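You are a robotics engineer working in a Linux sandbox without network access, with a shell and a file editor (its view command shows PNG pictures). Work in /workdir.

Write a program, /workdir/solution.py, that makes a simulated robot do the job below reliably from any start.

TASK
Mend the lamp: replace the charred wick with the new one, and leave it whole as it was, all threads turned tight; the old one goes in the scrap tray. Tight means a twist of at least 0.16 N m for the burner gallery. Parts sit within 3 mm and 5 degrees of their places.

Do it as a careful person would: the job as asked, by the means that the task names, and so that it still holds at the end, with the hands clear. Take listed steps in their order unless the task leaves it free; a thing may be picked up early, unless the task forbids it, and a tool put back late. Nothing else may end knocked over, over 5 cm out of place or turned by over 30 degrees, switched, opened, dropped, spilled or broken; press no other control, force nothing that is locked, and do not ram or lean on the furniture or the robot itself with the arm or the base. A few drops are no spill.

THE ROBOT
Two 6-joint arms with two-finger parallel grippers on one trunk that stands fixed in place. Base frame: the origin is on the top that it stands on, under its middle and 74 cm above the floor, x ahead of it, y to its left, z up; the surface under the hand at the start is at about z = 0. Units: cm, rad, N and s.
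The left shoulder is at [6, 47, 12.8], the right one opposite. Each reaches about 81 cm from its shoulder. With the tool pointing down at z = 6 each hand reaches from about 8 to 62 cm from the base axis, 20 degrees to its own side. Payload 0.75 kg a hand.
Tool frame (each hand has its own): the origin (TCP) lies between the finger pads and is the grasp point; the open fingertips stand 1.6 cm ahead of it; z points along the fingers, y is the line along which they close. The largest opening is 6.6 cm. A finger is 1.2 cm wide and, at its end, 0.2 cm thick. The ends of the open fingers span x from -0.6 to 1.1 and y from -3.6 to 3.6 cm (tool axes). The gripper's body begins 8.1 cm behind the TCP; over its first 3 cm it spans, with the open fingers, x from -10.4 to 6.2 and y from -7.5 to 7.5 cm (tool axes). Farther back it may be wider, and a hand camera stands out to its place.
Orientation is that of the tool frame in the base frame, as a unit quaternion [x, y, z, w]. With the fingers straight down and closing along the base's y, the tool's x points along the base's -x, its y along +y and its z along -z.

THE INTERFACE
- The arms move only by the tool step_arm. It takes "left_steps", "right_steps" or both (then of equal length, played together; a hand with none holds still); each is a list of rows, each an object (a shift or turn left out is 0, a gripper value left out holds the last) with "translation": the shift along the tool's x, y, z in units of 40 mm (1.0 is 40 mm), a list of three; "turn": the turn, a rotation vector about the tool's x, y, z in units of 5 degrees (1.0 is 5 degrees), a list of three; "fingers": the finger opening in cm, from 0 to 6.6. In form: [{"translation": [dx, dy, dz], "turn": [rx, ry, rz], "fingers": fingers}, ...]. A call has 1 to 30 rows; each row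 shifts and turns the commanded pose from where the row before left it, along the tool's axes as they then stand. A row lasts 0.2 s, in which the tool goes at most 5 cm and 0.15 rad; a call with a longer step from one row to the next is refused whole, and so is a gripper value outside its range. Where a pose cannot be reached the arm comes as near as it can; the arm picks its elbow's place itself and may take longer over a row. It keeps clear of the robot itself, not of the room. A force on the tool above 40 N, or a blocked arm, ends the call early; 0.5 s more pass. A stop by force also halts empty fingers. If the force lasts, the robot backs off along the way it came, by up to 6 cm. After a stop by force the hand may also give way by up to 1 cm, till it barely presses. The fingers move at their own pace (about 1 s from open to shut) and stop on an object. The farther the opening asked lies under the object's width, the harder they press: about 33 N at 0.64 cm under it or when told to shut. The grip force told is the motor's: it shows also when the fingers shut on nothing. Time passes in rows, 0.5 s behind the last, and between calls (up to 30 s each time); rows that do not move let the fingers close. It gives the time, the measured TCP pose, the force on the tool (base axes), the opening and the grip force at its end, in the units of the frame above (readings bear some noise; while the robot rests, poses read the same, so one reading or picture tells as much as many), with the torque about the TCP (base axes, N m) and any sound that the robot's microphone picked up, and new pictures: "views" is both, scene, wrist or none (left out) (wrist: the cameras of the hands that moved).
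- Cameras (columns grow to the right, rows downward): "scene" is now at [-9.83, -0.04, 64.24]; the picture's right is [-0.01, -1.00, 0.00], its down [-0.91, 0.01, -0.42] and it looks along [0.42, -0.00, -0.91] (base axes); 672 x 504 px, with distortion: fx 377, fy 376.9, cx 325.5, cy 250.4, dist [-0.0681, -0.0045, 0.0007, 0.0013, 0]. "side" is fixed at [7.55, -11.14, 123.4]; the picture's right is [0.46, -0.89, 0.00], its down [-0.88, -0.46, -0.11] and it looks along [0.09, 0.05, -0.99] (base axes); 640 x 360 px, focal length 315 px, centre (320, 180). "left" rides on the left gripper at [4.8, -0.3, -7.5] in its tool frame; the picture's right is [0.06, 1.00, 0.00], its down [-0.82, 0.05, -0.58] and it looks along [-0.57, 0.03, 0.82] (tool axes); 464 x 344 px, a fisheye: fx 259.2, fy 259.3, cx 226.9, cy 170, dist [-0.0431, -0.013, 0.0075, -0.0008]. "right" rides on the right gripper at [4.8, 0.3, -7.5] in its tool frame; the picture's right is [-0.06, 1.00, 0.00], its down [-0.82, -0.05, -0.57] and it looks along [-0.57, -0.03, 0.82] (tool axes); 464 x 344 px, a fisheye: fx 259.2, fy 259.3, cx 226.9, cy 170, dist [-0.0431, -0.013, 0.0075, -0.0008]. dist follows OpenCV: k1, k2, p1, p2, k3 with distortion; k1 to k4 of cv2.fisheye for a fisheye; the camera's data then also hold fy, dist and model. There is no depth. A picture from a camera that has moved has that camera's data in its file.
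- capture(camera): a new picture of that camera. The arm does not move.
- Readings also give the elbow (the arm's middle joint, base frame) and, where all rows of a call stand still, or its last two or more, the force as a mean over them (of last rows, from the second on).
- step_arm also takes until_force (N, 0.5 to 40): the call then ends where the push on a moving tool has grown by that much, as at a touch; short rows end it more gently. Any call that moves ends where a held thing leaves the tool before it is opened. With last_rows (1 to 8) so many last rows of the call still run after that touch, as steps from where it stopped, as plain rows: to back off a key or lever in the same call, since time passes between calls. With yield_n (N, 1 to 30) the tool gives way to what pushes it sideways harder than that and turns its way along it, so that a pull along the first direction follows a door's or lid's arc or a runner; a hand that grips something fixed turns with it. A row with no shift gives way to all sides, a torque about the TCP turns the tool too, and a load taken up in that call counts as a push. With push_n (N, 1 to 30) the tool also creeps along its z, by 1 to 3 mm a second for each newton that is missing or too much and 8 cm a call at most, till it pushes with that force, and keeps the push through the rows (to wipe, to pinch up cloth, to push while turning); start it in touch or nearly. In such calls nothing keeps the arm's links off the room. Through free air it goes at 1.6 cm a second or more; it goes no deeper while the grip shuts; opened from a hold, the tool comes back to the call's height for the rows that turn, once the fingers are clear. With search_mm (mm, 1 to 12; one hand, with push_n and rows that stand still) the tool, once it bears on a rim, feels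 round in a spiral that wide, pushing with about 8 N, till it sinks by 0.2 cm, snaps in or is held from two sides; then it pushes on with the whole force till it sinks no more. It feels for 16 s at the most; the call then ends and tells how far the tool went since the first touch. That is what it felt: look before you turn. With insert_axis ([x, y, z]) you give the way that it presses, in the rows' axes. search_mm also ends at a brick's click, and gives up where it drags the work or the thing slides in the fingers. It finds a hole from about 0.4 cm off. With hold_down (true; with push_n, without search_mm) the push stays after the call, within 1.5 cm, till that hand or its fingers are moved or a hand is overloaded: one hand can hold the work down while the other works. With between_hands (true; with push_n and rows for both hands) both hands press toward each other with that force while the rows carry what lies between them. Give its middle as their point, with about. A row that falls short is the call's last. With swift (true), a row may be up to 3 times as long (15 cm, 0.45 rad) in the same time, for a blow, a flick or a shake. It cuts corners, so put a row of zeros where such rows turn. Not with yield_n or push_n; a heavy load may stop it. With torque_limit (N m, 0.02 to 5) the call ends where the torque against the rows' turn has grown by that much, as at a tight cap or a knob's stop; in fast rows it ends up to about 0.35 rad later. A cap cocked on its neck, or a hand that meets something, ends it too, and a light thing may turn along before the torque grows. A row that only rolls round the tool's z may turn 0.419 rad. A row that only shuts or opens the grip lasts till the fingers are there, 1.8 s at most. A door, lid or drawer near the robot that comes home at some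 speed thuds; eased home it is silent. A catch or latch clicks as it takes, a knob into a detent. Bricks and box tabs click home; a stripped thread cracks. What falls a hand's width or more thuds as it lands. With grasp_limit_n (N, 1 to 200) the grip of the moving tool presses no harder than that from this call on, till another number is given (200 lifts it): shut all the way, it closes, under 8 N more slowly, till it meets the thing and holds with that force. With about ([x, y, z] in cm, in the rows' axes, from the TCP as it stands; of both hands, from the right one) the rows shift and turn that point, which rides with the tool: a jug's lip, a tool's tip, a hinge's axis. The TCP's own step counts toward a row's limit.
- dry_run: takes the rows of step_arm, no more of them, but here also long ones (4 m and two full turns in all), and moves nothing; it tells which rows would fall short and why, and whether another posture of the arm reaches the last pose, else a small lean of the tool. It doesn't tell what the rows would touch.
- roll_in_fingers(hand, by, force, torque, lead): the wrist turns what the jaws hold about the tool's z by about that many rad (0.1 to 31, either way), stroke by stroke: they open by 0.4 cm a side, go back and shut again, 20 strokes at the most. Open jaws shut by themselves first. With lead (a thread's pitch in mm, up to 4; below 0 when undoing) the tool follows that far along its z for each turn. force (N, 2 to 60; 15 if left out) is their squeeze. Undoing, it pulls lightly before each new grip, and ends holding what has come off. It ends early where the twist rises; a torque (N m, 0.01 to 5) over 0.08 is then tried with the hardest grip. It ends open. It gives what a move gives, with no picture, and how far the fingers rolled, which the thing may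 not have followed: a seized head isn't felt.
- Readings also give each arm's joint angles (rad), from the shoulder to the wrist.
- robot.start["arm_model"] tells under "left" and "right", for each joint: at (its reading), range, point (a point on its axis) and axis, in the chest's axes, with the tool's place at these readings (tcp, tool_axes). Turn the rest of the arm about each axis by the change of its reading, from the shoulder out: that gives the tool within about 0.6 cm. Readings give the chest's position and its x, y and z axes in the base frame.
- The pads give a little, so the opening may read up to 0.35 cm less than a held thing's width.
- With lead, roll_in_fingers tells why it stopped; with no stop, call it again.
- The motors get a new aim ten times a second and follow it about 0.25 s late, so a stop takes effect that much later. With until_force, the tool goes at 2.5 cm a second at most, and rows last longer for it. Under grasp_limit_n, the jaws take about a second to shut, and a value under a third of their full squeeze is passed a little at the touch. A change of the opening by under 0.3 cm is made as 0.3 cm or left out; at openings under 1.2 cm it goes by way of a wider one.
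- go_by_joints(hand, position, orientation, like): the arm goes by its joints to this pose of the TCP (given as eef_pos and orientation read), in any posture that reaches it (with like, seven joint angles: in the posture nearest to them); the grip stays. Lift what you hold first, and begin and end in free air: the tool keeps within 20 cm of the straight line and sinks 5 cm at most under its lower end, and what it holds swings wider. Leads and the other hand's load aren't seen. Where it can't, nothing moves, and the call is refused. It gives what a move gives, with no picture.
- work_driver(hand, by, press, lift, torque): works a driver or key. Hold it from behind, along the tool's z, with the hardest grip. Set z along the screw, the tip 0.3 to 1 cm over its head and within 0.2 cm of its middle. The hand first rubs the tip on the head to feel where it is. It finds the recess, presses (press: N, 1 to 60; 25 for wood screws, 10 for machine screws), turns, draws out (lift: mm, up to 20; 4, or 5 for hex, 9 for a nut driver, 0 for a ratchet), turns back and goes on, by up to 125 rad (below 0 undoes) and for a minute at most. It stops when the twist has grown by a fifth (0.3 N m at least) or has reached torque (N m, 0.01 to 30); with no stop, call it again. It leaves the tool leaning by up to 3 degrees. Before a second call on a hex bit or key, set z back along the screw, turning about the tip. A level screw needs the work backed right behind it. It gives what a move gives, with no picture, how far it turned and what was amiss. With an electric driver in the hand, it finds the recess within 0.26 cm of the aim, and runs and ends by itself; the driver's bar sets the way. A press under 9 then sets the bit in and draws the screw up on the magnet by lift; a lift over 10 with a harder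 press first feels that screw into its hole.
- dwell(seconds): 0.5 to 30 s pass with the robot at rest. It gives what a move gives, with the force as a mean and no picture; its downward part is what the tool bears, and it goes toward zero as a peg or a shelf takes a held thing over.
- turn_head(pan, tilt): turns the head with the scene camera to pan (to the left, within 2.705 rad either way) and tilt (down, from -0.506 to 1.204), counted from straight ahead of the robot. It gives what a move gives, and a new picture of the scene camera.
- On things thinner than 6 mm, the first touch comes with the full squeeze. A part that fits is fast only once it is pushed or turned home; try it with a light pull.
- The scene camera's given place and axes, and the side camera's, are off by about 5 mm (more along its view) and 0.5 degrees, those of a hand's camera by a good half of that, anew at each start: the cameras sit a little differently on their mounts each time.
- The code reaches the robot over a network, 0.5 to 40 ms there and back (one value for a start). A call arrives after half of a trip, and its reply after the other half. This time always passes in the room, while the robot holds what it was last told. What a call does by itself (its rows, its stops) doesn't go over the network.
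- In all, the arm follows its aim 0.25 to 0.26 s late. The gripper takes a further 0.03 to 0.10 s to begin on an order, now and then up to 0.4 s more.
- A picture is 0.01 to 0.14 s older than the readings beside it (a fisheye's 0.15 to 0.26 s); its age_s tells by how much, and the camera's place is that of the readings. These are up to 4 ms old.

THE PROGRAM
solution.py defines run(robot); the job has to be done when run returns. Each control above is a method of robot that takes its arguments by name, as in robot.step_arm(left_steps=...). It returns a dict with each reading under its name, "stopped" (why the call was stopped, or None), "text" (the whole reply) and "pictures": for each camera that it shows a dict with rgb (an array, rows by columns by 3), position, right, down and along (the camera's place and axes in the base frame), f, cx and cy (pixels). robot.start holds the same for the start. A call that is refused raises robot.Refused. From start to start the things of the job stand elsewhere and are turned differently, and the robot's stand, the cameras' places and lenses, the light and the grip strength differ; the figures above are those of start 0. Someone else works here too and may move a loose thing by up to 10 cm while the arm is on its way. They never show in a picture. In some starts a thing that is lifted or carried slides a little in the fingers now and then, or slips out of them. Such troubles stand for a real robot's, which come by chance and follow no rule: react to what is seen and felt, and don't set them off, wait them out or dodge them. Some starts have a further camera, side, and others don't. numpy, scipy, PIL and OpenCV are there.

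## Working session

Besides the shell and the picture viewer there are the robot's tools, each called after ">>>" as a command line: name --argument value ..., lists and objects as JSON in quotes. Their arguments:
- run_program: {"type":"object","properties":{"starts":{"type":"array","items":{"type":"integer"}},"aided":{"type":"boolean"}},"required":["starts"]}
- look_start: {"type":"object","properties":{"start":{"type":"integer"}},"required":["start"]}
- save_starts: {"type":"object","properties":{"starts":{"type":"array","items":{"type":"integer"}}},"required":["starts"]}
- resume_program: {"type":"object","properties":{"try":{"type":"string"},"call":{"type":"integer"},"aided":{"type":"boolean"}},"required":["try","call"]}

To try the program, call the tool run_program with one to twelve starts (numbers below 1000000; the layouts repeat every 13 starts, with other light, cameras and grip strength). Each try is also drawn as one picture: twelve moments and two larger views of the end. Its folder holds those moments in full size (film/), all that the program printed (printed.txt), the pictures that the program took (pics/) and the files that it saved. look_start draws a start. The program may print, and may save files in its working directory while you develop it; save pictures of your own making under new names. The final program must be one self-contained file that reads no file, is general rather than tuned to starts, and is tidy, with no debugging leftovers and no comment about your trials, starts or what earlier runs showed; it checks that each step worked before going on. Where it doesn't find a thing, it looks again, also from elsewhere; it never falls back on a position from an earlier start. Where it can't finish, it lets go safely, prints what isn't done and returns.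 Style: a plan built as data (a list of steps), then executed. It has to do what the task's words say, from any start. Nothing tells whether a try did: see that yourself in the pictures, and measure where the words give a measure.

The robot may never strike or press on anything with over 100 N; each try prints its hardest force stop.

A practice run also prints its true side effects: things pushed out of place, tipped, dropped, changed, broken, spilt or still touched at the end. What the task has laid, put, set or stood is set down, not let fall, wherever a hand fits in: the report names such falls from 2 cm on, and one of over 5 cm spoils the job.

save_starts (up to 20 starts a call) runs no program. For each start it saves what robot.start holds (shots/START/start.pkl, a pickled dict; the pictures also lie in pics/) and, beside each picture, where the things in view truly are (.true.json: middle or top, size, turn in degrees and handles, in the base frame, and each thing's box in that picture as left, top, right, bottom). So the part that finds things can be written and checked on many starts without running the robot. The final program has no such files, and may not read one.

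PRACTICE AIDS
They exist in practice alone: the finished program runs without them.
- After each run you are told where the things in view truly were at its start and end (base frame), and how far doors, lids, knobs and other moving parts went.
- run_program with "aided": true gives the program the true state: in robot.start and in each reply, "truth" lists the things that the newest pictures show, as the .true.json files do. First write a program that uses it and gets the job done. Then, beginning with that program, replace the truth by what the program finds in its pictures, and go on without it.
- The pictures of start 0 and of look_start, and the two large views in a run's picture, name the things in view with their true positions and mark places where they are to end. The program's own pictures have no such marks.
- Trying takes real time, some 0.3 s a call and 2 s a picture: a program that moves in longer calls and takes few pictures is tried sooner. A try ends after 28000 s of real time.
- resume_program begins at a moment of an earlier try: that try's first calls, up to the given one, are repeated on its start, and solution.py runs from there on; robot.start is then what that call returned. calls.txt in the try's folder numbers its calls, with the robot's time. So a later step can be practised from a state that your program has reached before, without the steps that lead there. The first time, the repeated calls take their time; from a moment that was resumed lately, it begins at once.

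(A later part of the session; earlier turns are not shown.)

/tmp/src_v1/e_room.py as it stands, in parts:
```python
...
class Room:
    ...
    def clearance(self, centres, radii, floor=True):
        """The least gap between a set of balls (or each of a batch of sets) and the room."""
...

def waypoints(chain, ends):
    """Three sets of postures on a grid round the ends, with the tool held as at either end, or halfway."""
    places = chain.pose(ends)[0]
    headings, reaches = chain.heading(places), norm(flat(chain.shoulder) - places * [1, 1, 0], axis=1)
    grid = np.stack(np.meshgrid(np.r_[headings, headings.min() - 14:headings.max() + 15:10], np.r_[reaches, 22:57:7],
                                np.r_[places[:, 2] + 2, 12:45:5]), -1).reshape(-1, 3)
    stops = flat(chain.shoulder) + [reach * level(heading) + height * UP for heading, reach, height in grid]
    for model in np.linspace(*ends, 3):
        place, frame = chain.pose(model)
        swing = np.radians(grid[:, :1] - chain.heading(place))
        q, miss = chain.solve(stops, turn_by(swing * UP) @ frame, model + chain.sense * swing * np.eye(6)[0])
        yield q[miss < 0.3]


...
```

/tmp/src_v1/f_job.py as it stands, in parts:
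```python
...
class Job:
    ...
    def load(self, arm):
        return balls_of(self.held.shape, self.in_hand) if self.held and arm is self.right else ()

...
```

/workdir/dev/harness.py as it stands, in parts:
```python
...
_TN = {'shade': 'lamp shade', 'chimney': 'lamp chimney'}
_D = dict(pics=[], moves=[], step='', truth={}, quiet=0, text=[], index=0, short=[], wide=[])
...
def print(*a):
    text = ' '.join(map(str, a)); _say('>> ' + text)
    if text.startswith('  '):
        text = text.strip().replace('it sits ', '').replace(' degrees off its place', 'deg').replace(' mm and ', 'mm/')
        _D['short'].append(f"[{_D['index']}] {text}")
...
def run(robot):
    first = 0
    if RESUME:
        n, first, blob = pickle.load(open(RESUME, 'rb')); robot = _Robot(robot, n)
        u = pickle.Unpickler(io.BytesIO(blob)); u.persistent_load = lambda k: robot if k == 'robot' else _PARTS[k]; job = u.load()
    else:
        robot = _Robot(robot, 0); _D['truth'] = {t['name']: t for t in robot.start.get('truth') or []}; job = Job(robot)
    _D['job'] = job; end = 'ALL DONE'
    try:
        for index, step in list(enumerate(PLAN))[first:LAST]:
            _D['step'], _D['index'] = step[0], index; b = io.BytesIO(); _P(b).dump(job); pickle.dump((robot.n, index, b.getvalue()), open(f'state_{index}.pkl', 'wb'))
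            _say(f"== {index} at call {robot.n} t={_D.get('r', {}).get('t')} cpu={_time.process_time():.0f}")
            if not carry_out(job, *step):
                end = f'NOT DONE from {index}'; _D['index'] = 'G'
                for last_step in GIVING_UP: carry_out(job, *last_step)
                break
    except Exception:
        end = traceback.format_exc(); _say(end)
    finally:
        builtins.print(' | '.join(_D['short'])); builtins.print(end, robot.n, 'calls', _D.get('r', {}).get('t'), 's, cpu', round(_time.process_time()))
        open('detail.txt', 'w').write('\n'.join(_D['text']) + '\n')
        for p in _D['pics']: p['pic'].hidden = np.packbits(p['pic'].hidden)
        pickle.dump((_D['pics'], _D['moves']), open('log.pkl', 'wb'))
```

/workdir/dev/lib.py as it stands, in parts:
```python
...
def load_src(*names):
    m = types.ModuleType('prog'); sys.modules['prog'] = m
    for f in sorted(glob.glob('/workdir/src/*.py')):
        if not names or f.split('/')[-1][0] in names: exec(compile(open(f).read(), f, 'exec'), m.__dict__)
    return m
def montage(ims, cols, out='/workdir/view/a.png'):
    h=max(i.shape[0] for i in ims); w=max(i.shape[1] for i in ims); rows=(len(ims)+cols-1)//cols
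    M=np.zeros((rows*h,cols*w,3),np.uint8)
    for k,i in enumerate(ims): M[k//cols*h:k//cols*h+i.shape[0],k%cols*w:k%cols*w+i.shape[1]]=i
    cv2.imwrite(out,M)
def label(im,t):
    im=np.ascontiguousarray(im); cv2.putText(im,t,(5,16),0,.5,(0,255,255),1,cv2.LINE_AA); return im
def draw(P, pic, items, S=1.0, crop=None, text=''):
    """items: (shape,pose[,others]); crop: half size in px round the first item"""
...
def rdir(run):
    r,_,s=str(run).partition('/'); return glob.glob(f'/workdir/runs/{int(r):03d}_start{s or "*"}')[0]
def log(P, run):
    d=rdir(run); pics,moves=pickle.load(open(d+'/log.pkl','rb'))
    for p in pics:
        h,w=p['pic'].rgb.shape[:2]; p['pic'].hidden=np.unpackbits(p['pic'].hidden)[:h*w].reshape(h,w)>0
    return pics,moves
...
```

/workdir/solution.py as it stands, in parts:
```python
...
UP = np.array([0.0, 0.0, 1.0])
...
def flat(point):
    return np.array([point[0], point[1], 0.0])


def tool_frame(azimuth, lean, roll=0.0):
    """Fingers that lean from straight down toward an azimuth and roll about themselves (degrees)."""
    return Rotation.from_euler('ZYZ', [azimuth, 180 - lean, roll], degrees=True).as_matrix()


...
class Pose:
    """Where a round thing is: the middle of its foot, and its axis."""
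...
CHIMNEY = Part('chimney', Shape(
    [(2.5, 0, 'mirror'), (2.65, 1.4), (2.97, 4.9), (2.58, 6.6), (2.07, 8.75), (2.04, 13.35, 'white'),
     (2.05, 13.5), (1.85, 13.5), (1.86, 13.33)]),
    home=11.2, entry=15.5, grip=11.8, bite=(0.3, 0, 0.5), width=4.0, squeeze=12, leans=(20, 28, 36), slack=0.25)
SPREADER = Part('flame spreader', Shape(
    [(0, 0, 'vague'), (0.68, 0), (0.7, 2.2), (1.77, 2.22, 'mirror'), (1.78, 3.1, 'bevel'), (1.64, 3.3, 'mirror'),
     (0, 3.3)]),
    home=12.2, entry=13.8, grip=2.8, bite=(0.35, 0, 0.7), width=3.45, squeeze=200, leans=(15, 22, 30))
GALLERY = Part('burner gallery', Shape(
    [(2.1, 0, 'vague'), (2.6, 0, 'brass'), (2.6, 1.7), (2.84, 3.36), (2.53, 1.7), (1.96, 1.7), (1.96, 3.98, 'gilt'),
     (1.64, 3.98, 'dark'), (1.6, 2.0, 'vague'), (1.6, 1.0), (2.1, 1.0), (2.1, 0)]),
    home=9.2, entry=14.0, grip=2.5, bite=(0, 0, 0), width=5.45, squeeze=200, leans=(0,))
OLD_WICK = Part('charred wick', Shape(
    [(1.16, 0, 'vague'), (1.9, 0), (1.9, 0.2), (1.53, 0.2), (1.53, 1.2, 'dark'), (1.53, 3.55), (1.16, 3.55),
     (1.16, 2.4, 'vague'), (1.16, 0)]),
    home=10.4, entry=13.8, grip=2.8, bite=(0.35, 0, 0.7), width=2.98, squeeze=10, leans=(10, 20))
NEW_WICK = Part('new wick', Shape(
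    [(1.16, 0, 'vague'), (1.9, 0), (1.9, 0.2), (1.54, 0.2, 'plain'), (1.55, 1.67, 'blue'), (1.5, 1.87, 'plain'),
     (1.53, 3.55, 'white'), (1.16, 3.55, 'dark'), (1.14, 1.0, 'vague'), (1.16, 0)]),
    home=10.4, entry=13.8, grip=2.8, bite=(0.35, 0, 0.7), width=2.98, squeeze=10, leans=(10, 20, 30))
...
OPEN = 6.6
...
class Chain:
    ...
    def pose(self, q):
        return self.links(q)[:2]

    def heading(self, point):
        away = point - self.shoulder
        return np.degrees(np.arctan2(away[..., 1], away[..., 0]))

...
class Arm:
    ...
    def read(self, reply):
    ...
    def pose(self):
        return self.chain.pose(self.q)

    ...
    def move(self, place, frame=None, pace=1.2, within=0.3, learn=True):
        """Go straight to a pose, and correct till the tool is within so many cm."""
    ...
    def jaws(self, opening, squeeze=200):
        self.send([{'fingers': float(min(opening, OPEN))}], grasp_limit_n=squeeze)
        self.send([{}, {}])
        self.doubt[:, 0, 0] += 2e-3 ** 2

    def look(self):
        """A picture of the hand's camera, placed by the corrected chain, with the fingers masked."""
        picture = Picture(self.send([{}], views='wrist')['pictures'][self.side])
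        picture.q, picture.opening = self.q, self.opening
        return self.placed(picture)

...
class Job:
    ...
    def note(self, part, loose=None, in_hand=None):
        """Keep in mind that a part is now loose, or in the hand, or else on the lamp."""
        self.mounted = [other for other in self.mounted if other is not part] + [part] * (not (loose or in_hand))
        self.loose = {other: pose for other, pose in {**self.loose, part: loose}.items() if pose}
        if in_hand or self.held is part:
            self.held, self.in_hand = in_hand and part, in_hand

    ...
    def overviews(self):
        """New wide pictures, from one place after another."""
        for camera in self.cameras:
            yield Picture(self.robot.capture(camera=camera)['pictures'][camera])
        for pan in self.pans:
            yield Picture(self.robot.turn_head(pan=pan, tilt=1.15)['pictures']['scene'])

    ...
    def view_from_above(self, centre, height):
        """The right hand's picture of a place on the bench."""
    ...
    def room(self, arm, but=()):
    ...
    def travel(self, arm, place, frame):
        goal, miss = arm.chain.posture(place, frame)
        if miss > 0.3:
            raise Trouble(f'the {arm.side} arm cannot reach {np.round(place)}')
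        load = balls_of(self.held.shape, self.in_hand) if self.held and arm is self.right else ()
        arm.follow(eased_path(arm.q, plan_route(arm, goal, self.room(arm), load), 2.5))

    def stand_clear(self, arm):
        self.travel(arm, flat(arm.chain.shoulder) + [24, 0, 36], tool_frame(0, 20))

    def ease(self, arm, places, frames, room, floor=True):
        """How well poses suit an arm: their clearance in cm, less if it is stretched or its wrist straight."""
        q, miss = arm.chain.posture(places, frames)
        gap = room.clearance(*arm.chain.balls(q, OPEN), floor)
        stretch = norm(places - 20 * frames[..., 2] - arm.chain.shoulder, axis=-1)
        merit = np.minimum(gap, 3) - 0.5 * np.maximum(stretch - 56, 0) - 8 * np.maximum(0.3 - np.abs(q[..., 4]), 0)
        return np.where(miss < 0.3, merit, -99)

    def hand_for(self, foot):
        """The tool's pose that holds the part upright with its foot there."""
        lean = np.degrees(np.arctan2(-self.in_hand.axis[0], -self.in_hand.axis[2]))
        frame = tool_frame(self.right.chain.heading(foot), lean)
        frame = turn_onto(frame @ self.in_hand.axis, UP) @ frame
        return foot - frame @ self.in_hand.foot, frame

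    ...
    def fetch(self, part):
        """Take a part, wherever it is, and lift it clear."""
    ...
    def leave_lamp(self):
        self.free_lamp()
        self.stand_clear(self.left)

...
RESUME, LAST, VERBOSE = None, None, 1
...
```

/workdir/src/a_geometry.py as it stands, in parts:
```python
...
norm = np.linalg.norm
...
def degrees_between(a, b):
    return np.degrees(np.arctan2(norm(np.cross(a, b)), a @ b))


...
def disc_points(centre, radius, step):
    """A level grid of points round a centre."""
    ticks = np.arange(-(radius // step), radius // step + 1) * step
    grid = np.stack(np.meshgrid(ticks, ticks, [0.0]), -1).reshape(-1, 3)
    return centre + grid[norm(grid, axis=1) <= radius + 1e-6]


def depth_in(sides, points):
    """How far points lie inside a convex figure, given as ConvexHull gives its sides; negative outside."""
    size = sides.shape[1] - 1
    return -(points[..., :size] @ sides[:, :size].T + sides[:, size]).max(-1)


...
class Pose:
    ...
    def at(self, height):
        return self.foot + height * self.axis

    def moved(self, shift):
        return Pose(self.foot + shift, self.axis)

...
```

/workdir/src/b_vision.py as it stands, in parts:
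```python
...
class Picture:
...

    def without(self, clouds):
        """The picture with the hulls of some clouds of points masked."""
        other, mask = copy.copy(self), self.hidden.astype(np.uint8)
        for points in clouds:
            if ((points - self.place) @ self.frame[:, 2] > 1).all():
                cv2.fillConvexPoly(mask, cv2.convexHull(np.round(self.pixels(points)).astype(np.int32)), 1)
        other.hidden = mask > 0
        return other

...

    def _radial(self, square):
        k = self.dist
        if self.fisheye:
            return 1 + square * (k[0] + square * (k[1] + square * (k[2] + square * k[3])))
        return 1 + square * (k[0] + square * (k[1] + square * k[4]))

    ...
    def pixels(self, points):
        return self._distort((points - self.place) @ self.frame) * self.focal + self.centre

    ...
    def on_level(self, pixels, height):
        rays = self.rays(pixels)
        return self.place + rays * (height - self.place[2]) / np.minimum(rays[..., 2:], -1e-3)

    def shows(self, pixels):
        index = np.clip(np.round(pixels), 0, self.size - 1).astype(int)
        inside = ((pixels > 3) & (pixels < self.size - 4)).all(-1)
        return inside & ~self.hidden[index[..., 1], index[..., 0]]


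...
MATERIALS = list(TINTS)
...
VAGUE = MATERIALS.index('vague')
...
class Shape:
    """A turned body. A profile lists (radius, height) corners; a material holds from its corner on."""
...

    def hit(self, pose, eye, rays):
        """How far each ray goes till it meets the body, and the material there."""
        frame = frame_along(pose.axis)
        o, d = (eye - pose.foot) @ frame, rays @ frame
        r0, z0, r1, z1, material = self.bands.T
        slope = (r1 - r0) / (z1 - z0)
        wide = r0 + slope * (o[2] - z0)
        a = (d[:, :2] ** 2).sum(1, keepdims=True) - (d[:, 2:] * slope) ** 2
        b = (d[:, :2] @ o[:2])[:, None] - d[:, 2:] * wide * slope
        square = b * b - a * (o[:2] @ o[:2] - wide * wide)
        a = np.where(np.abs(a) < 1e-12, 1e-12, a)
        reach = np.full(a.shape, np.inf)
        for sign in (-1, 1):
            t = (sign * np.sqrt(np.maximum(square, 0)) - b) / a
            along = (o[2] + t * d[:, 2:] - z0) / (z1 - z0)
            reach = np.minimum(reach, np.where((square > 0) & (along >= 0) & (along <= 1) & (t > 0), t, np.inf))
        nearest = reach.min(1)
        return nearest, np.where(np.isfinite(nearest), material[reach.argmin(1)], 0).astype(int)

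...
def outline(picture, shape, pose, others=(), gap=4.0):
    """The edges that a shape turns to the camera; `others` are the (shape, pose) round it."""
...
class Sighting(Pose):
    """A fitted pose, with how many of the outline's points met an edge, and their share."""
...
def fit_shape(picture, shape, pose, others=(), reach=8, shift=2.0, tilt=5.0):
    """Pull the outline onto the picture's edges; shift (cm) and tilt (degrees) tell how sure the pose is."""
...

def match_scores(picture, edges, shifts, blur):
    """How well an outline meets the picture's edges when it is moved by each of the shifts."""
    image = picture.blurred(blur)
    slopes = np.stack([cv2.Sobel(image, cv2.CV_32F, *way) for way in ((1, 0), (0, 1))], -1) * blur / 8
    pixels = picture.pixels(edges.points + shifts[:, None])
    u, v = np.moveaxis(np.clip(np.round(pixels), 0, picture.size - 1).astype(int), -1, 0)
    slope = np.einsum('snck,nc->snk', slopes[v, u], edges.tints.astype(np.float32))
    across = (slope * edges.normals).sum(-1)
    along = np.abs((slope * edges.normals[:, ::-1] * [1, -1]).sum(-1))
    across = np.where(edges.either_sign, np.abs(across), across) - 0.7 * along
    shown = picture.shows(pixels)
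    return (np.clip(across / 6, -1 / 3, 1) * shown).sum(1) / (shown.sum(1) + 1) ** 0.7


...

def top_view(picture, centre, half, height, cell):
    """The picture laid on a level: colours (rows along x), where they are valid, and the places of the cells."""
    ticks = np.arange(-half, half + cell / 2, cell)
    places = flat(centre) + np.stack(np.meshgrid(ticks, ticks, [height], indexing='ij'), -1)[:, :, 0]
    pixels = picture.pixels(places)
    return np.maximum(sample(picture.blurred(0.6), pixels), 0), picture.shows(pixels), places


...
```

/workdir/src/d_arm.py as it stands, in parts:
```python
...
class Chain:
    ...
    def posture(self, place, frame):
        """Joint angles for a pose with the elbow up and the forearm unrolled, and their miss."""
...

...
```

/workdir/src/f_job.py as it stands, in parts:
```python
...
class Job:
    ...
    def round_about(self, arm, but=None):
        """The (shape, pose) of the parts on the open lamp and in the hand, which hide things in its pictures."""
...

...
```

```bash
cd /workdir && grep "^== " runs/041_start11/detail.txt | tr '\n' ';'; python - <<'EOF'
f='dev/harness.py'; s=open(f).read()
s=s.replace("""    try:
        for index, step in""","""    try:
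        if 'extra' in globals(): return extra(job)
        for index, step in""")
open(f,'w').write(s)
EOF
cat > dev/mk.sh <<'EOF'
#!/bin/bash
# usage: [EXTRA=file] mk.sh [final | RESUME-path|- [LAST [VERBOSE]]]
cd /workdir
if [ "$1" = final ]; then cat src/*.py > solution.py; exit; fi
R=None; [ -n "$1" ] && [ "$1" != - ] && R="'/workdir/runs/$1'"
{ cat src/*.py; echo; echo "RESUME, LAST, VERBOSE = $R, ${2:-None}, ${3:-0}"; cat dev/harness.py; [ -n "$EXTRA" ] && cat $EXTRA; } > solution.py
python -c "import ast;ast.parse(open('solution.py').read())"
EOF
cat > dev/x1.py <<'EOF'
def extra(job):
    arm = job.right; job.leave_lamp()
    for part, where, lean in ((NEW_WICK, (3, -24), 55), (SPREADER, (29, -38), -50), (GALLERY, (31, -17), 55), (OLD_WICK, (6, -33), 55), (CHIMNEY, (27, 4), 55)):
        _D['step'] = part.name
        try:
            job.fetch(part)
            place, frame = job.hand_for(np.array([*where, 7.]))
            h = arm.chain.heading(place)
            frame = tool_frame(h, lean + (20 if lean > 0 else 10))
            job.travel(arm, place * [1, 1, 0] + (12 if part is not CHIMNEY else 16) * UP, frame)
            arm.jaws(OPEN); job.note(part, loose=Pose(np.array([*where, 0.]), UP)); arm.move(arm.pose()[0] + 5 * UP)
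            job.view_from_above(np.array([*where, 0.]), 22)
            t = _D['truth'].get(_TN.get(part.name, part.name)); print(' ', t)
            c = np.array(t['centre']) if t else np.array([*where, 0.])
            job.note(part, loose=Pose(flat(c), UP))
            job.view_from_above(c + [3, 4, 0], 15)
            for swing, lean in ((0, 45), (0, -45), (70, 40), (-70, 40)):
                frame = tool_frame(arm.chain.heading(c) + swing, lean); place = c - (6 if part is not CHIMNEY else 10) * frame[:, 2]
                if job.ease(arm, place, frame, job.room(arm, [part])) > 1: job.travel(arm, place, frame); arm.look()
        except Trouble as e: print(' ', e)
    job.stand_clear(arm); list(job.overviews())
EOF
EXTRA=dev/x1.py dev/mk.sh 041_start11/state_10.pkl None 0
```

```text
== 0 at call 0 t=None cpu=0;== 1 at call 7 t=None cpu=11;== 2 at call 20 t=62.5 cpu=15;== 3 at call 33 t=112.4 cpu=19;== 4 at call 78 t=186.0 cpu=25;== 5 at call 113 t=245.2 cpu=30;== 6 at call 129 t=281.1 cpu=30;== 7 at call 166 t=339.3 cpu=34;== 8 at call 279 t=560.8 cpu=36;== 9 at call 299 t=596.1 cpu=40;== 10 at call 338 t=664.3 cpu=44;== 11 at call 389 t=738.4 cpu=46;== 12 at call 442 t=817.2 cpu=51;== 13 at call 640 t=1107.8 cpu=53;== 14 at call 683 t=1174.2 cpu=55;== 15 at call 694 t=1202.9 cpu=55;== 16 at call 757 t=1291.0 cpu=58;== 17 at call 855 t=1419.4 cpu=62;== 18 at call 857 t=1425.7 cpu=62;
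```

>>> resume_program --try "041_start11" --call 338 --aided true

```text
start 11: the program ran to its end; ended at 872 s after 81 calls; force stops 3, the hardest at 56 N; side effects: ol wick is still touched; picture: runs/042_start11/film.png
truly, at the start (base frame, cm): lamp base middle [16.4, -13.2, 7.0], turned -89.0 degrees; new wick middle [6.1, -25.1, 1.8], turned -91.0 degrees; lamp chimney middle [16.4, -13.2, 17.9], turned -89.0 degrees; lamp shade middle [16.4, -13.2, 17.3], turned -89.0 degrees; burner gallery middle [16.4, -13.2, 11.2], turned -89.0 degrees; flame spreader middle [16.4, -13.2, 13.9], turned -89.0 degrees; scrap top [19.0, -31.1, 0.4], turned -99.0 degrees; leaflet middle [43.7, -38.0, 13.3], turned -94.0 degrees; scrap tray middle [19.0, -31.1, 1.1], turned -99.0 degrees
truly, at the end (base frame, cm): lamp base middle [16.6, -13.8, 7.0], turned -88.0 degrees; new wick middle [28.5, -47.9, 33.3], turned 178.0 degrees; lamp chimney middle [30.9, 5.7, 6.8], turned -103.0 degrees; lamp shade middle [40.2, -3.0, 4.1], turned -112.0 degrees; burner gallery middle [30.5, -24.8, 2.0], turned -152.0 degrees; flame spreader middle [29.5, -41.2, 1.7], turned -149.0 degrees; charred wick middle [18.8, -31.1, 2.2], turned -110.0 degrees; scrap top [19.0, -31.1, 0.4], turned -99.0 degrees; leaflet middle [43.7, -38.0, 13.3], turned -94.0 degrees; scrap tray middle [19.0, -31.1, 1.1], turned -99.0 degrees
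[0] the right arm cannot reach [  3. -24.  12.] | [0] the right arm was stopped: stopped in row 3 (right hand): the force on the tool passed its limit at 56 N (the readings are from after the stop); the commanded pose is now the measured one | [0] the right arm was stopped: stopped in row 3 (right hand): the force on the tool passed its limit at 42 N (the readings are from after the stop); the commanded pose is now the measured one | [0] the charred wick is not found standing on the bench | [0] the right arm was stopped: stopped in row 11 (right hand): the force on the tool passed its limit at 40 N (the readings are from after the stop); the commanded pose is now the measured one
ALL DONE 419 calls 871.7 s, cpu 21
```

```bash
cd /workdir && cat > dev/x1.py <<'EOF'
def extra(job):
    arm = job.right; job.leave_lamp()
    for part, where in ((NEW_WICK, (3, -22)), (SPREADER, (29, -40)), (GALLERY, (30, -22)), (OLD_WICK, (1, -31)), (CHIMNEY, (28, 5))):
        _D['step'] = part.name; where = np.array([*where, 0.])
        job.fetch(part)
        opts = []
        for swing in (0, 40, -40, 80, -80):
            for lean in (75, -45):
                frame = tool_frame(arm.chain.heading(where) + swing, lean); place = where + (10 if part is not CHIMNEY else 14) * UP
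                opts.append((job.ease(arm, place, frame, job.room(arm)) - 0.002 * abs(swing), place, frame))
        e, place, frame = max(opts, key=lambda o: o[0]); print('  ease', round(float(e), 1))
        job.travel(arm, place, frame)
        arm.jaws(OPEN); job.note(part, loose=Pose(where, UP)); arm.move(arm.pose()[0] + 5 * UP)
        try:
            job.view_from_above(where, 22)
            t = _D['truth'].get(_TN.get(part.name, part.name)); print(' ', t and (t['centre'], t['yaw'], t['tilt']))
            c = np.array(t['centre']) if t else where
            job.note(part, loose=Pose(flat(c), UP))
            job.view_from_above(c + [3, 4, 0], 15)
            for swing, lean in ((0, 45), (0, -45), (70, 40), (-70, 40)):
                frame = tool_frame(arm.chain.heading(c) + swing, lean); place = c - (6 if part is not CHIMNEY else 11) * frame[:, 2]
                if job.ease(arm, place, frame, job.room(arm, [part])) > 1: job.travel(arm, place, frame); arm.look()
        except Trouble as e: print(' ', e)
    job.stand_clear(arm); list(job.overviews())
EOF
EXTRA=dev/x1.py dev/mk.sh 041_start11/state_10.pkl None 0
```

```text
(no output)
```

>>> resume_program --try "041_start11" --call 338 --aided true

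```text
start 11: the program ran to its end; ended at 1123 s after 159 calls; force stops 0; side effects: none; picture: runs/043_start11/film.png
truly, at the start (base frame, cm): lamp base middle [16.4, -13.2, 7.0], turned -89.0 degrees; new wick middle [6.1, -25.1, 1.8], turned -91.0 degrees; lamp chimney middle [16.4, -13.2, 17.9], turned -89.0 degrees; lamp shade middle [16.4, -13.2, 17.3], turned -89.0 degrees; burner gallery middle [16.4, -13.2, 11.2], turned -89.0 degrees; flame spreader middle [16.4, -13.2, 13.9], turned -89.0 degrees; scrap top [19.0, -31.1, 0.4], turned -99.0 degrees; leaflet middle [43.7, -38.0, 13.3], turned -94.0 degrees; scrap tray middle [19.0, -31.1, 1.1], turned -99.0 degrees
truly, at the end (base frame, cm): lamp base middle [16.6, -13.8, 7.0], turned -88.0 degrees; new wick middle [3.9, -23.4, 1.7], turned 128.0 degrees; lamp chimney middle [26.3, 15.0, 2.8], turned 107.0 degrees; lamp shade middle [40.3, -3.0, 4.1], turned -112.0 degrees; burner gallery middle [28.7, -28.1, 2.0], turned 68.0 degrees; flame spreader middle [30.2, -50.3, 1.7], turned 74.0 degrees; charred wick middle [2.1, -34.8, 1.8], turned -52.0 degrees; scrap top [19.0, -31.1, 0.4], turned -99.0 degrees; leaflet middle [43.7, -38.0, 13.3], turned -94.0 degrees; scrap tray middle [19.0, -31.1, 1.1], turned -99.0 degrees
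[0] ease 2.9 | [0] ([3.9, -23.4, 1.7], 128.0, 97) | [0] ease 2.8 | [0] ([30.2, -50.3, 1.7], 74.0, 180) | [0] ease 2.9 | [0] ([28.7, -28.1, 2.0], 68.0, 180) | [0] ease 3.0 | [0] ([2.1, -34.8, 1.8], -52.0, 0) | [0] ease 2.5 | [0] ([26.3, 15.0, 2.8], 107.0, 96) | [0] the right arm cannot reach [27. 13. 15.]
ALL DONE 497 calls 1122.7 s, cpu 16
```

```bash
cd /workdir/dev && cat > t4.py <<'EOF'
from lib import *
P=load_src(); pics,_=log(P,'43/11'); ims=[]; TN={'chimney':'lamp chimney'}
for i,p in enumerate(pics):
    t=p['truth'].get(TN.get(p['step'],p['step']))
    if p['held'] or not t or p['side']!='right' or (t['tilt']<5): continue
    pic=p['pic']; c=pic.pixels(np.array(t['centre'],float)); h=110 if p['step']=='chimney' else 55
    x0,y0=np.clip(c-h,0,pic.size-2*h).astype(int)
    ims.append(label(cv2.resize(pic.rgb[y0:y0+2*h,x0:x0+2*h,::-1],(275,275),interpolation=cv2.INTER_CUBIC)[::-1,::-1].copy(),f"{i} {p['step']} {t['tilt']}"))
montage(ims,6)
EOF
python t4.py
```

```text
(no output)
```

View /workdir/view/a.png

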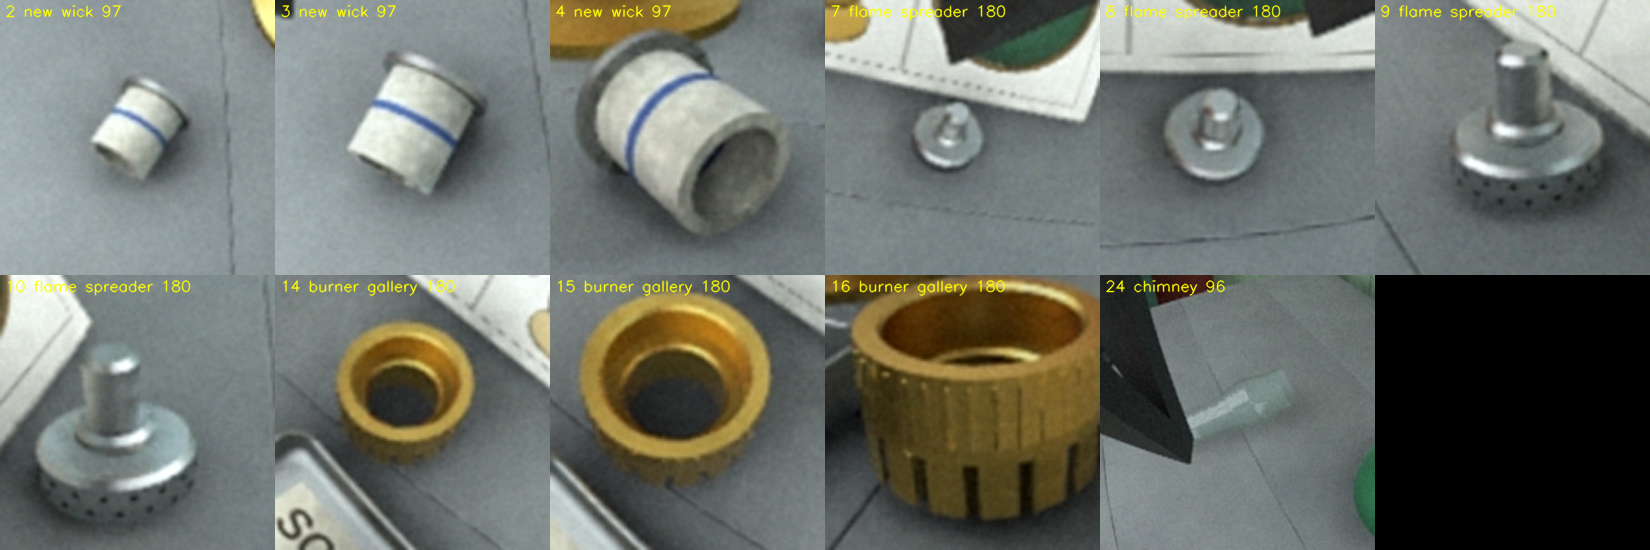

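```bash
cd /workdir && cp -r src /tmp/src_v2 && python - <<'EOF'
f='src/b_vision.py'; s=open(f).read()
a=s.index("    def without(self"); b=s.index("    def _radial")
s=s[:a]+'''    def masked(self, mask):
        other = copy.copy(self)
        other.hidden = self.hidden | (cv2.resize(mask.astype(np.uint8), self.rgb.shape[1::-1]) > 0)
        return other

    def blurred(self, sigma):
        return cv2.GaussianBlur(self.rgb.astype(np.float32), (0, 0), sigma)

'''+s[b:]
s=s.replace('''    def hit(self, pose, eye, rays):''','''    def bared(self):
        """The body with every crease and silhouette as an edge, to be found whichever way up it is."""
        return Shape(*[[(*c[:2], ('mirror', 'bevel')[i % 2] if material in (0, VAGUE) else MATERIALS[material])
                        for i, (c, material) in enumerate(zip(self.profiles[0], [*self.bands[:, 4].astype(int), 0]))]])

    def resting(self, centre, tilt, yaw):
        """Its pose when it rests over a point, tipped toward a yaw (degrees)."""
        axis = tool_frame(yaw, 180 - tilt)[:, 2]
        lowest = (self.circles @ [-norm(axis[:2]), axis[2]]).min()
        return Pose(centre - flat(axis) * self.height / 2 - lowest * UP, axis)

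    def hit(self, pose, eye, rays):''')
a=s.index("def match_scores"); b=s.index("def top_view")
s=s[:a]+'''def match_scores(picture, slopes, edges, shifts):
    """How well an outline meets the picture's slopes when it is moved by each of the shifts."""
    pixels = picture.pixels(edges.points + shifts[:, None])
    u, v = np.moveaxis(np.clip(np.round(pixels), 0, picture.size - 1).astype(int), -1, 0)
    slope = np.einsum('snck,nc->snk', slopes[v, u], edges.tints.astype(np.float32))
    across = (slope * edges.normals).sum(-1)
    along = np.abs((slope * edges.normals[:, ::-1] * [1, -1]).sum(-1))
    across = np.where(edges.either_sign, np.abs(across), across) - 0.7 * along
    shown = picture.shows(pixels)
    return (np.clip(across / 6, -1 / 3, 1) * shown).sum(1) / (shown.sum(1) + 1) ** 0.7


def search_shape(picture, shape, guesses, radius, others=()):
    """Slide a shape on its level within a radius of each guessed pose; the poses where it matches, best first."""
    cell = norm(guesses[0].at(shape.height) - picture.place) / picture.focal[0]
    blur = float(np.clip(shape.radius / cell / 16, 0.8, 2.5))
    step, patch, found = 1.3 * blur * cell, max(2.0, 45 * cell), []
    slopes = np.stack([cv2.Sobel(picture.blurred(blur), cv2.CV_32F, *way) for way in ((1, 0), (0, 1))], -1) * blur / 8
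    for guess in guesses:
        near = []
        for centre in disc_points(guess.foot, radius + 0.7 * patch, 1.4 * patch):
            edges = outline(picture, shape, Pose(centre, guess.axis), others, gap=3 * blur)
            shifts = disc_points(np.zeros(3), patch, step)
            shifts = shifts[norm(centre + shifts - guess.foot, axis=1) <= radius]
            if len(shifts) and len(edges.points) >= 8 and picture.shows(edges.pixels).any():
                scores = match_scores(picture, slopes, edges, shifts)
                near.append((scores.max(), Pose(centre + shifts[scores.argmax()], guess.axis)))
        found += [(score, pose) for score, pose in near
                  if not any(more > score and norm(pose.foot - other.foot) < 0.7 * shape.radius for more, other in near)]
    return [pose for _, pose in sorted(found, key=lambda item: -item[0])]


def sight(picture, shape, guesses, radius, others=(), shift=0.3, tilt=5.0):
    """The best fit of a shape within a radius of the guessed poses; then it is tried nearer and farther."""
    def best_of(poses, reach):
        fits = [fit_shape(picture, shape, pose, others, reach, shift, tilt) for pose in poses]
        return max(fits, key=lambda fit: fit.share * fit.count ** 0.3, default=Sighting(guesses[0].foot, UP))

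    away = guesses[0].at(shape.height) - picture.place
    best = best_of(search_shape(picture, shape, guesses, radius, others)[:min(len(guesses) * (3 if radius > 2.5 else 1), 40)],
                   int(np.clip(shape.radius * picture.focal[0] / norm(away) / 6, 3, 12)))
    ray = best.at(shape.height) - picture.place
    return best_of([best.moved(depth * shift * ray / norm(ray)) for depth in (0, -0.6, 0.6, -1.2, 1.2, -1.8, 1.8)], 2)


'''+s[b:]
open(f,'w').write(s)
f='src/e_room.py'; s=open(f).read()
s=s.replace('''

def waypoints(''','''
    def screening(self, picture, bench):
        """The picture with only what it shows of the open bench."""
        ends = picture.on_level(np.stack(np.meshgrid(*[np.arange(2.5, size, 6) for size in picture.size]), -1), 0)
        shares = np.linspace(0, 1, 30)[:, None] ** 2 * min(0.9, 30 / picture.place[2])
        points = ends[..., None, :] + shares * (picture.place - ends)[..., None, :]
        return picture.masked((self.clearance(points, 0, False) < 0) | (depth_in(bench, ends) < -3))


def waypoints(''')
open(f,'w').write(s)
EOF
cat > dev/t5.py <<'EOF'
from lib import *
import time, io
P=load_src(); UP=P.UP; norm=np.linalg.norm; TN={'chimney':'lamp chimney','shade':'lamp shade'}
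parts={p.name:p for p in (P.SHADE,P.CHIMNEY,P.SPREADER,P.GALLERY,P.OLD_WICK,P.NEW_WICK)}
def state(run,i):
    n,first,blob=pickle.load(open(rdir(run)+f'/state_{i}.pkl','rb')); u=pickle.Unpickler(io.BytesIO(blob)); u.persistent_load=lambda k: None if k=='robot' else parts[k]; return u.load()
if __name__=='__main__':
  ims=[]
  for a in sys.argv[1:]:
    run,st,i,name=a.split(':'); part=next(p for n,p in parts.items() if name in n); job=state(*st.split(',')); pics,_=log(P,run); p=pics[int(i)]; pic=p['pic']
    job.right.q=pic.q; job.left.q=job.left.chain.posture(np.array([30,47,36.]),P.tool_frame(0,20))[0]
    t=p['truth'][TN.get(part.name,part.name)]; c=np.array(t['centre']); job.tray=None; job.loose={}; job.mounted=[m for m in job.mounted if m is not part]; job.held=None
    for n,tt in p['truth'].items():
        q=parts.get({v:k for k,v in TN.items()}.get(n,n))
        if q and q is not part and tt['centre'][2]<8: job.loose[q]=P.Pose(P.flat(tt['centre']),UP)
    others=job.round_about(job.right,part)+[(P.BASE,job.lamp)]; sh=part.shape.bared(); t0=time.time()
    if c[2]<8:
        pic=job.room(job.right,['lamp']).screening(pic,job.bench); centre=P.flat(c)+[3,-2,0]
        g=[sh.resting(centre,tilt,yaw) for tilt in (0,180,93,65) for yaw in ([0] if tilt%180==0 else range(0,360,15))]
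        s=P.sight(pic,sh,g,15,others,.5,8)
    else:
        g=[sh.resting(P.flat(job.lamp.foot)+h*UP,tilt,yaw) for h in (13.5,10.5) for tilt in range(0,181,20) for yaw in ([0] if tilt%180==0 else range(0,360,20))]
        s=P.sight(pic,sh,g,8,others,1.5,10)
    print(a,f"err {s.at(sh.height/2)-c} tilt {P.degrees_between(s.axis,UP):.0f} true {t['tilt']} n {s.count} share {s.share:.2f} {time.time()-t0:.0f}s",flush=True)
    im=draw(P,pic,[(sh,s,others)],1,None,a); im[pic.hidden[::-1,::-1]]//=2; ims.append(im)
  montage(ims,3,os.environ.get('OUT','/workdir/view/a.png')) if (os:=__import__('os')) else 0
EOF
cd dev; export OMP_NUM_THREADS=1 OPENBLAS_NUM_THREADS=1; S=41/11,10; (OUT=/tmp/o1.png python t5.py 43/11:$S:2:new 43/11:$S:7:flame 43/11:$S:14:gall > /tmp/o1 2>&1 & OUT=/tmp/o2.png python t5.py 43/11:$S:24:chim 38/7:37/7,4:6:chim 37/7:37/7,4:20:chim >/tmp/o2 2>&1; wait); cat /tmp/o1 /tmp/o2; python -c "
import cv2,numpy as np; cv2.imwrite('/workdir/view/a.png',np.vstack([cv2.imread('/tmp/o1.png'),cv2.imread('/tmp/o2.png')]))"
```

```text
43/11:41/11,10:2:new err [0.09 0.09 0.39] tilt 98 true 97 n 88 share 0.82 52s
43/11:41/11,10:7:flame err [ 0.72  0.46 -0.69] tilt 175 true 180 n 40 share 0.87 37s
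43/11:41/11,10:14:gall err [0.22 0.54 0.41] tilt 172 true 180 n 82 share 0.61 14s
43/11:41/11,10:24:chim err [-3.44  9.74  2.14] tilt 63 true 96 n 25 share 0.86 20s
38/7:37/7,4:6:chim err [-9.44 -7.4  -0.18] tilt 93 true 96 n 92 share 0.72 19s
37/7:37/7,4:20:chim err [-0.32  6.78 -1.56] tilt 81 true 101 n 71 share 0.68 60s
```

View /workdir/view/a.png

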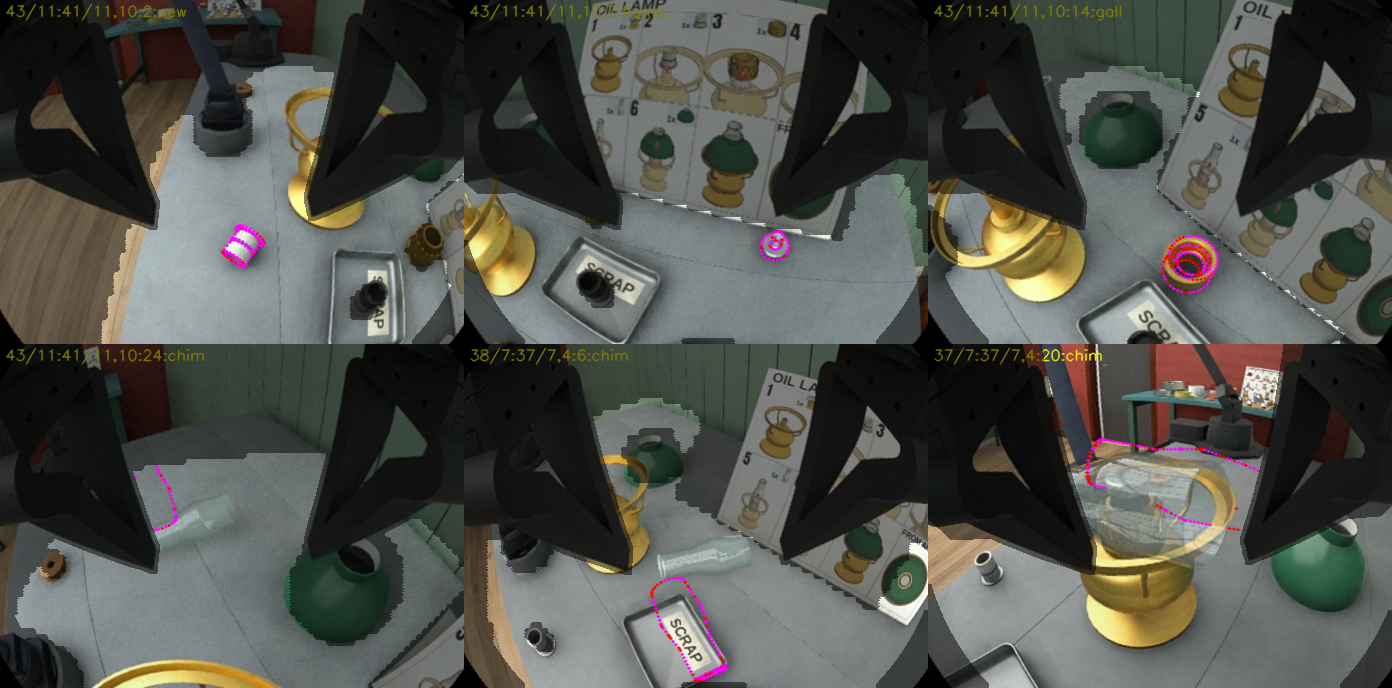

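```bash
cd /workdir/dev && cat > t6.py <<'EOF'
from lib import *
P=load_src(); ims=[]
for run,i in (('43/11',24),('38/7',6),('38/7',5),('37/7',20),('38/7',4),('37/7',19)):
    pics,_=log(P,run); pic=pics[i]['pic']; im=pic.blurred(1.0); c=pic.pixels(np.array(pics[i]['truth']['lamp chimney']['centre']))
    x,y=c.astype(int); print(run,i,c,im[y,x],[im[np.clip(y+dy,0,343),np.clip(x+dx,0,463)] for dx,dy in ((0,-35),(0,35))])
    h=100; x0,y0=np.clip(c-h,0,pic.size-2*h).astype(int); cr=lambda a:cv2.resize(a[y0:y0+2*h,x0:x0+2*h],(300,300))
    d=im@np.array([-1,.5,.5]); d=np.clip(128+(d-np.median(d))*8,0,255).astype(np.uint8)
    ims+=[cr(np.ascontiguousarray(pic.rgb[...,::-1])),cr(np.dstack([d]*3))]
montage(ims,4)
EOF
python t6.py
```

```text
43/11 24 [273.54 160.13] [122.29 140.41 136.28] [array([122.88, 131.44, 131.01], dtype=float32), array([117.98, 126.89, 126.87], dtype=float32)]
38/7 6 [221.45 130.13] [174.03 185.86 182.12] [array([127.11, 132.7 , 131.46], dtype=float32), array([127.7 , 132.8 , 130.39], dtype=float32)]
38/7 5 [206.96  68.38] [151.37 160.97 157.2 ] [array([103.49, 108.12, 107.82], dtype=float32), array([104.21, 108.8 , 106.29], dtype=float32)]
37/7 20 [275.26 187.83] [ 99.5  109.25 105.35] [array([105.26, 108.47,  92.74], dtype=float32), array([165.35, 164.95, 154.32], dtype=float32)]
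38/7 4 [329.39 193.77] [28.04 29.53 28.17] [array([39.39, 40.24, 38.14], dtype=float32), array([39.82, 41.88, 40.64], dtype=float32)]
37/7 19 [327.54 263.5 ] [159.24 163.89 154.3 ] [array([96.29, 98.2 , 93.28], dtype=float32), array([147.56, 120.84,  64.92], dtype=float32)]
```

View /workdir/view/a.png

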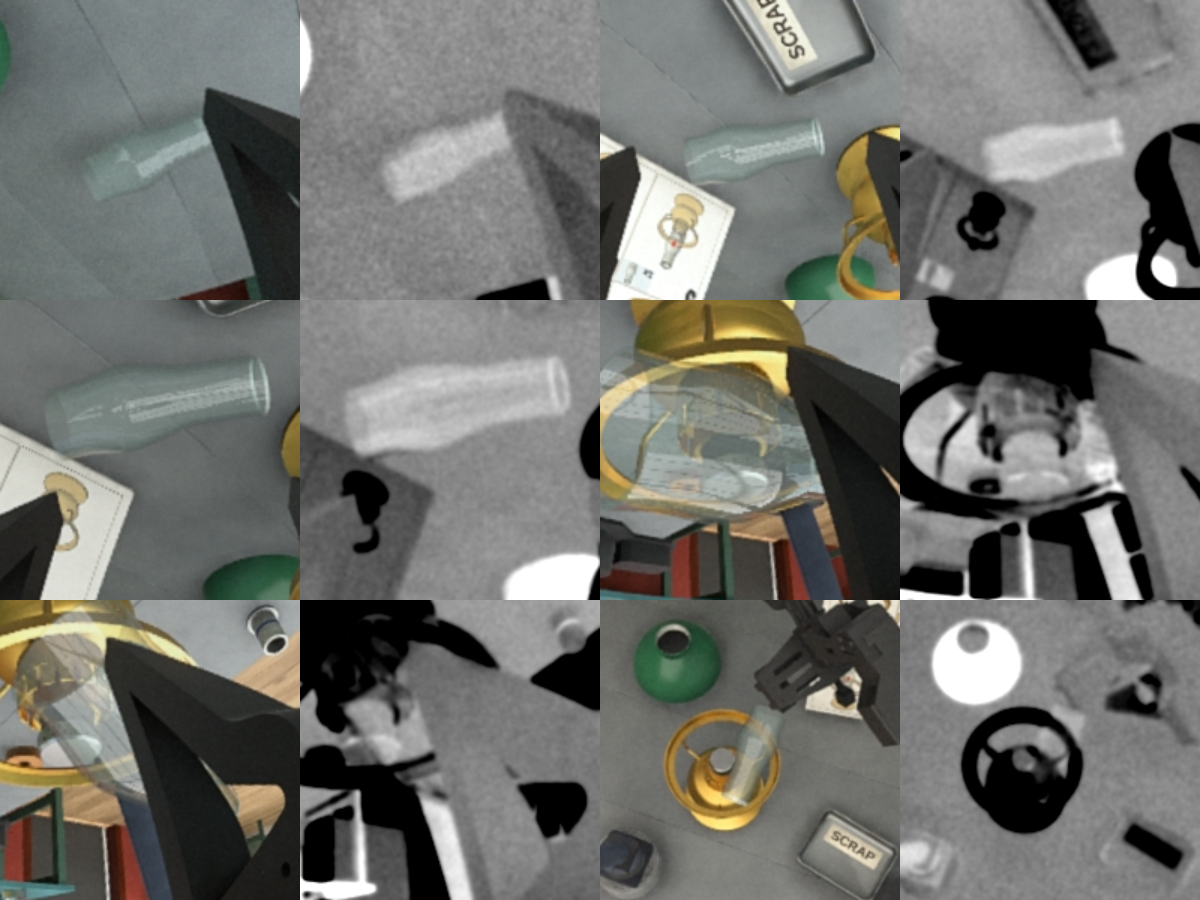

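```bash
cd /workdir && python - <<'EOF'
f='src/b_vision.py'; s=open(f).read()
s=s.replace('''    def blurred(self, sigma):''','''    def cyan(self):
        """A grey picture of how cyan this one is: in it, glass is brighter than what lies behind it."""
        other, cyan = copy.copy(self), self.blurred(1.0) @ np.float32([-1, 0.5, 0.5])
        other.rgb = np.dstack([128 + 22 * np.arcsinh((cyan - np.median(cyan[~self.hidden])) / 5)] * 3)
        return other

    def blurred(self, sigma):''')
open(f,'w').write(s)
f='dev/t5.py'; s=open(f).read()
s=s.replace("""    if c[2]<8:
        pic=job.room(job.right,['lamp']).screening(pic,job.bench); centre""","""    if c[2]<8: pic=job.room(job.right,['lamp']).screening(pic,job.bench)
    if part is P.CHIMNEY: pic=pic.cyan(); sh=P.Shape([(0,0,'white'),(2.5,0),(2.65,1.4),(2.97,4.9),(2.58,6.6),(2.07,8.75),(2.05,13.5),(0,13.5)])
    if c[2]<8:
        centre""")
s=s.replace("im=draw(P,pic,","pic.rgb=np.clip(pic.rgb,0,255).astype(np.uint8); im=draw(P,pic,")
open(f,'w').write(s)
EOF
cd dev; export OMP_NUM_THREADS=1 OPENBLAS_NUM_THREADS=1; S=41/11,10; (OUT=/tmp/o1.png python t5.py 43/11:$S:24:chim 38/7:37/7,4:6:chim  38/7:37/7,4:5:chim > /tmp/o1 2>&1 & OUT=/tmp/o2.png python t5.py 37/7:37/7,4:20:chim 43/11:$S:15:gall 43/11:$S:16:gall >/tmp/o2 2>&1; wait); cat /tmp/o1 /tmp/o2; python -c "
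import cv2,numpy as np; cv2.imwrite('/workdir/view/a.png',np.vstack([cv2.imread('/tmp/o1.png'),cv2.imread('/tmp/o2.png')]))"
```

```text
43/11:41/11,10:24:chim err [  8.17 -16.14   4.24] tilt 4 true 96 n 24 share 0.73 15s
38/7:37/7,4:6:chim err [-0.19  0.39 -0.56] tilt 96 true 96 n 57 share 0.80 16s
38/7:37/7,4:5:chim err [-0.26  0.67 -0.95] tilt 98 true 96 n 69 share 0.69 19s
37/7:37/7,4:20:chim err [-4.8  -1.12  4.11] tilt 29 true 101 n 39 share 0.62 49s
43/11:41/11,10:15:gall err [ 0.62  0.63 -1.15] tilt 174 true 180 n 103 share 0.61 15s
43/11:41/11,10:16:gall err [ 1.59 -8.45  0.05] tilt 175 true 180 n 91 share 0.59 44s
```

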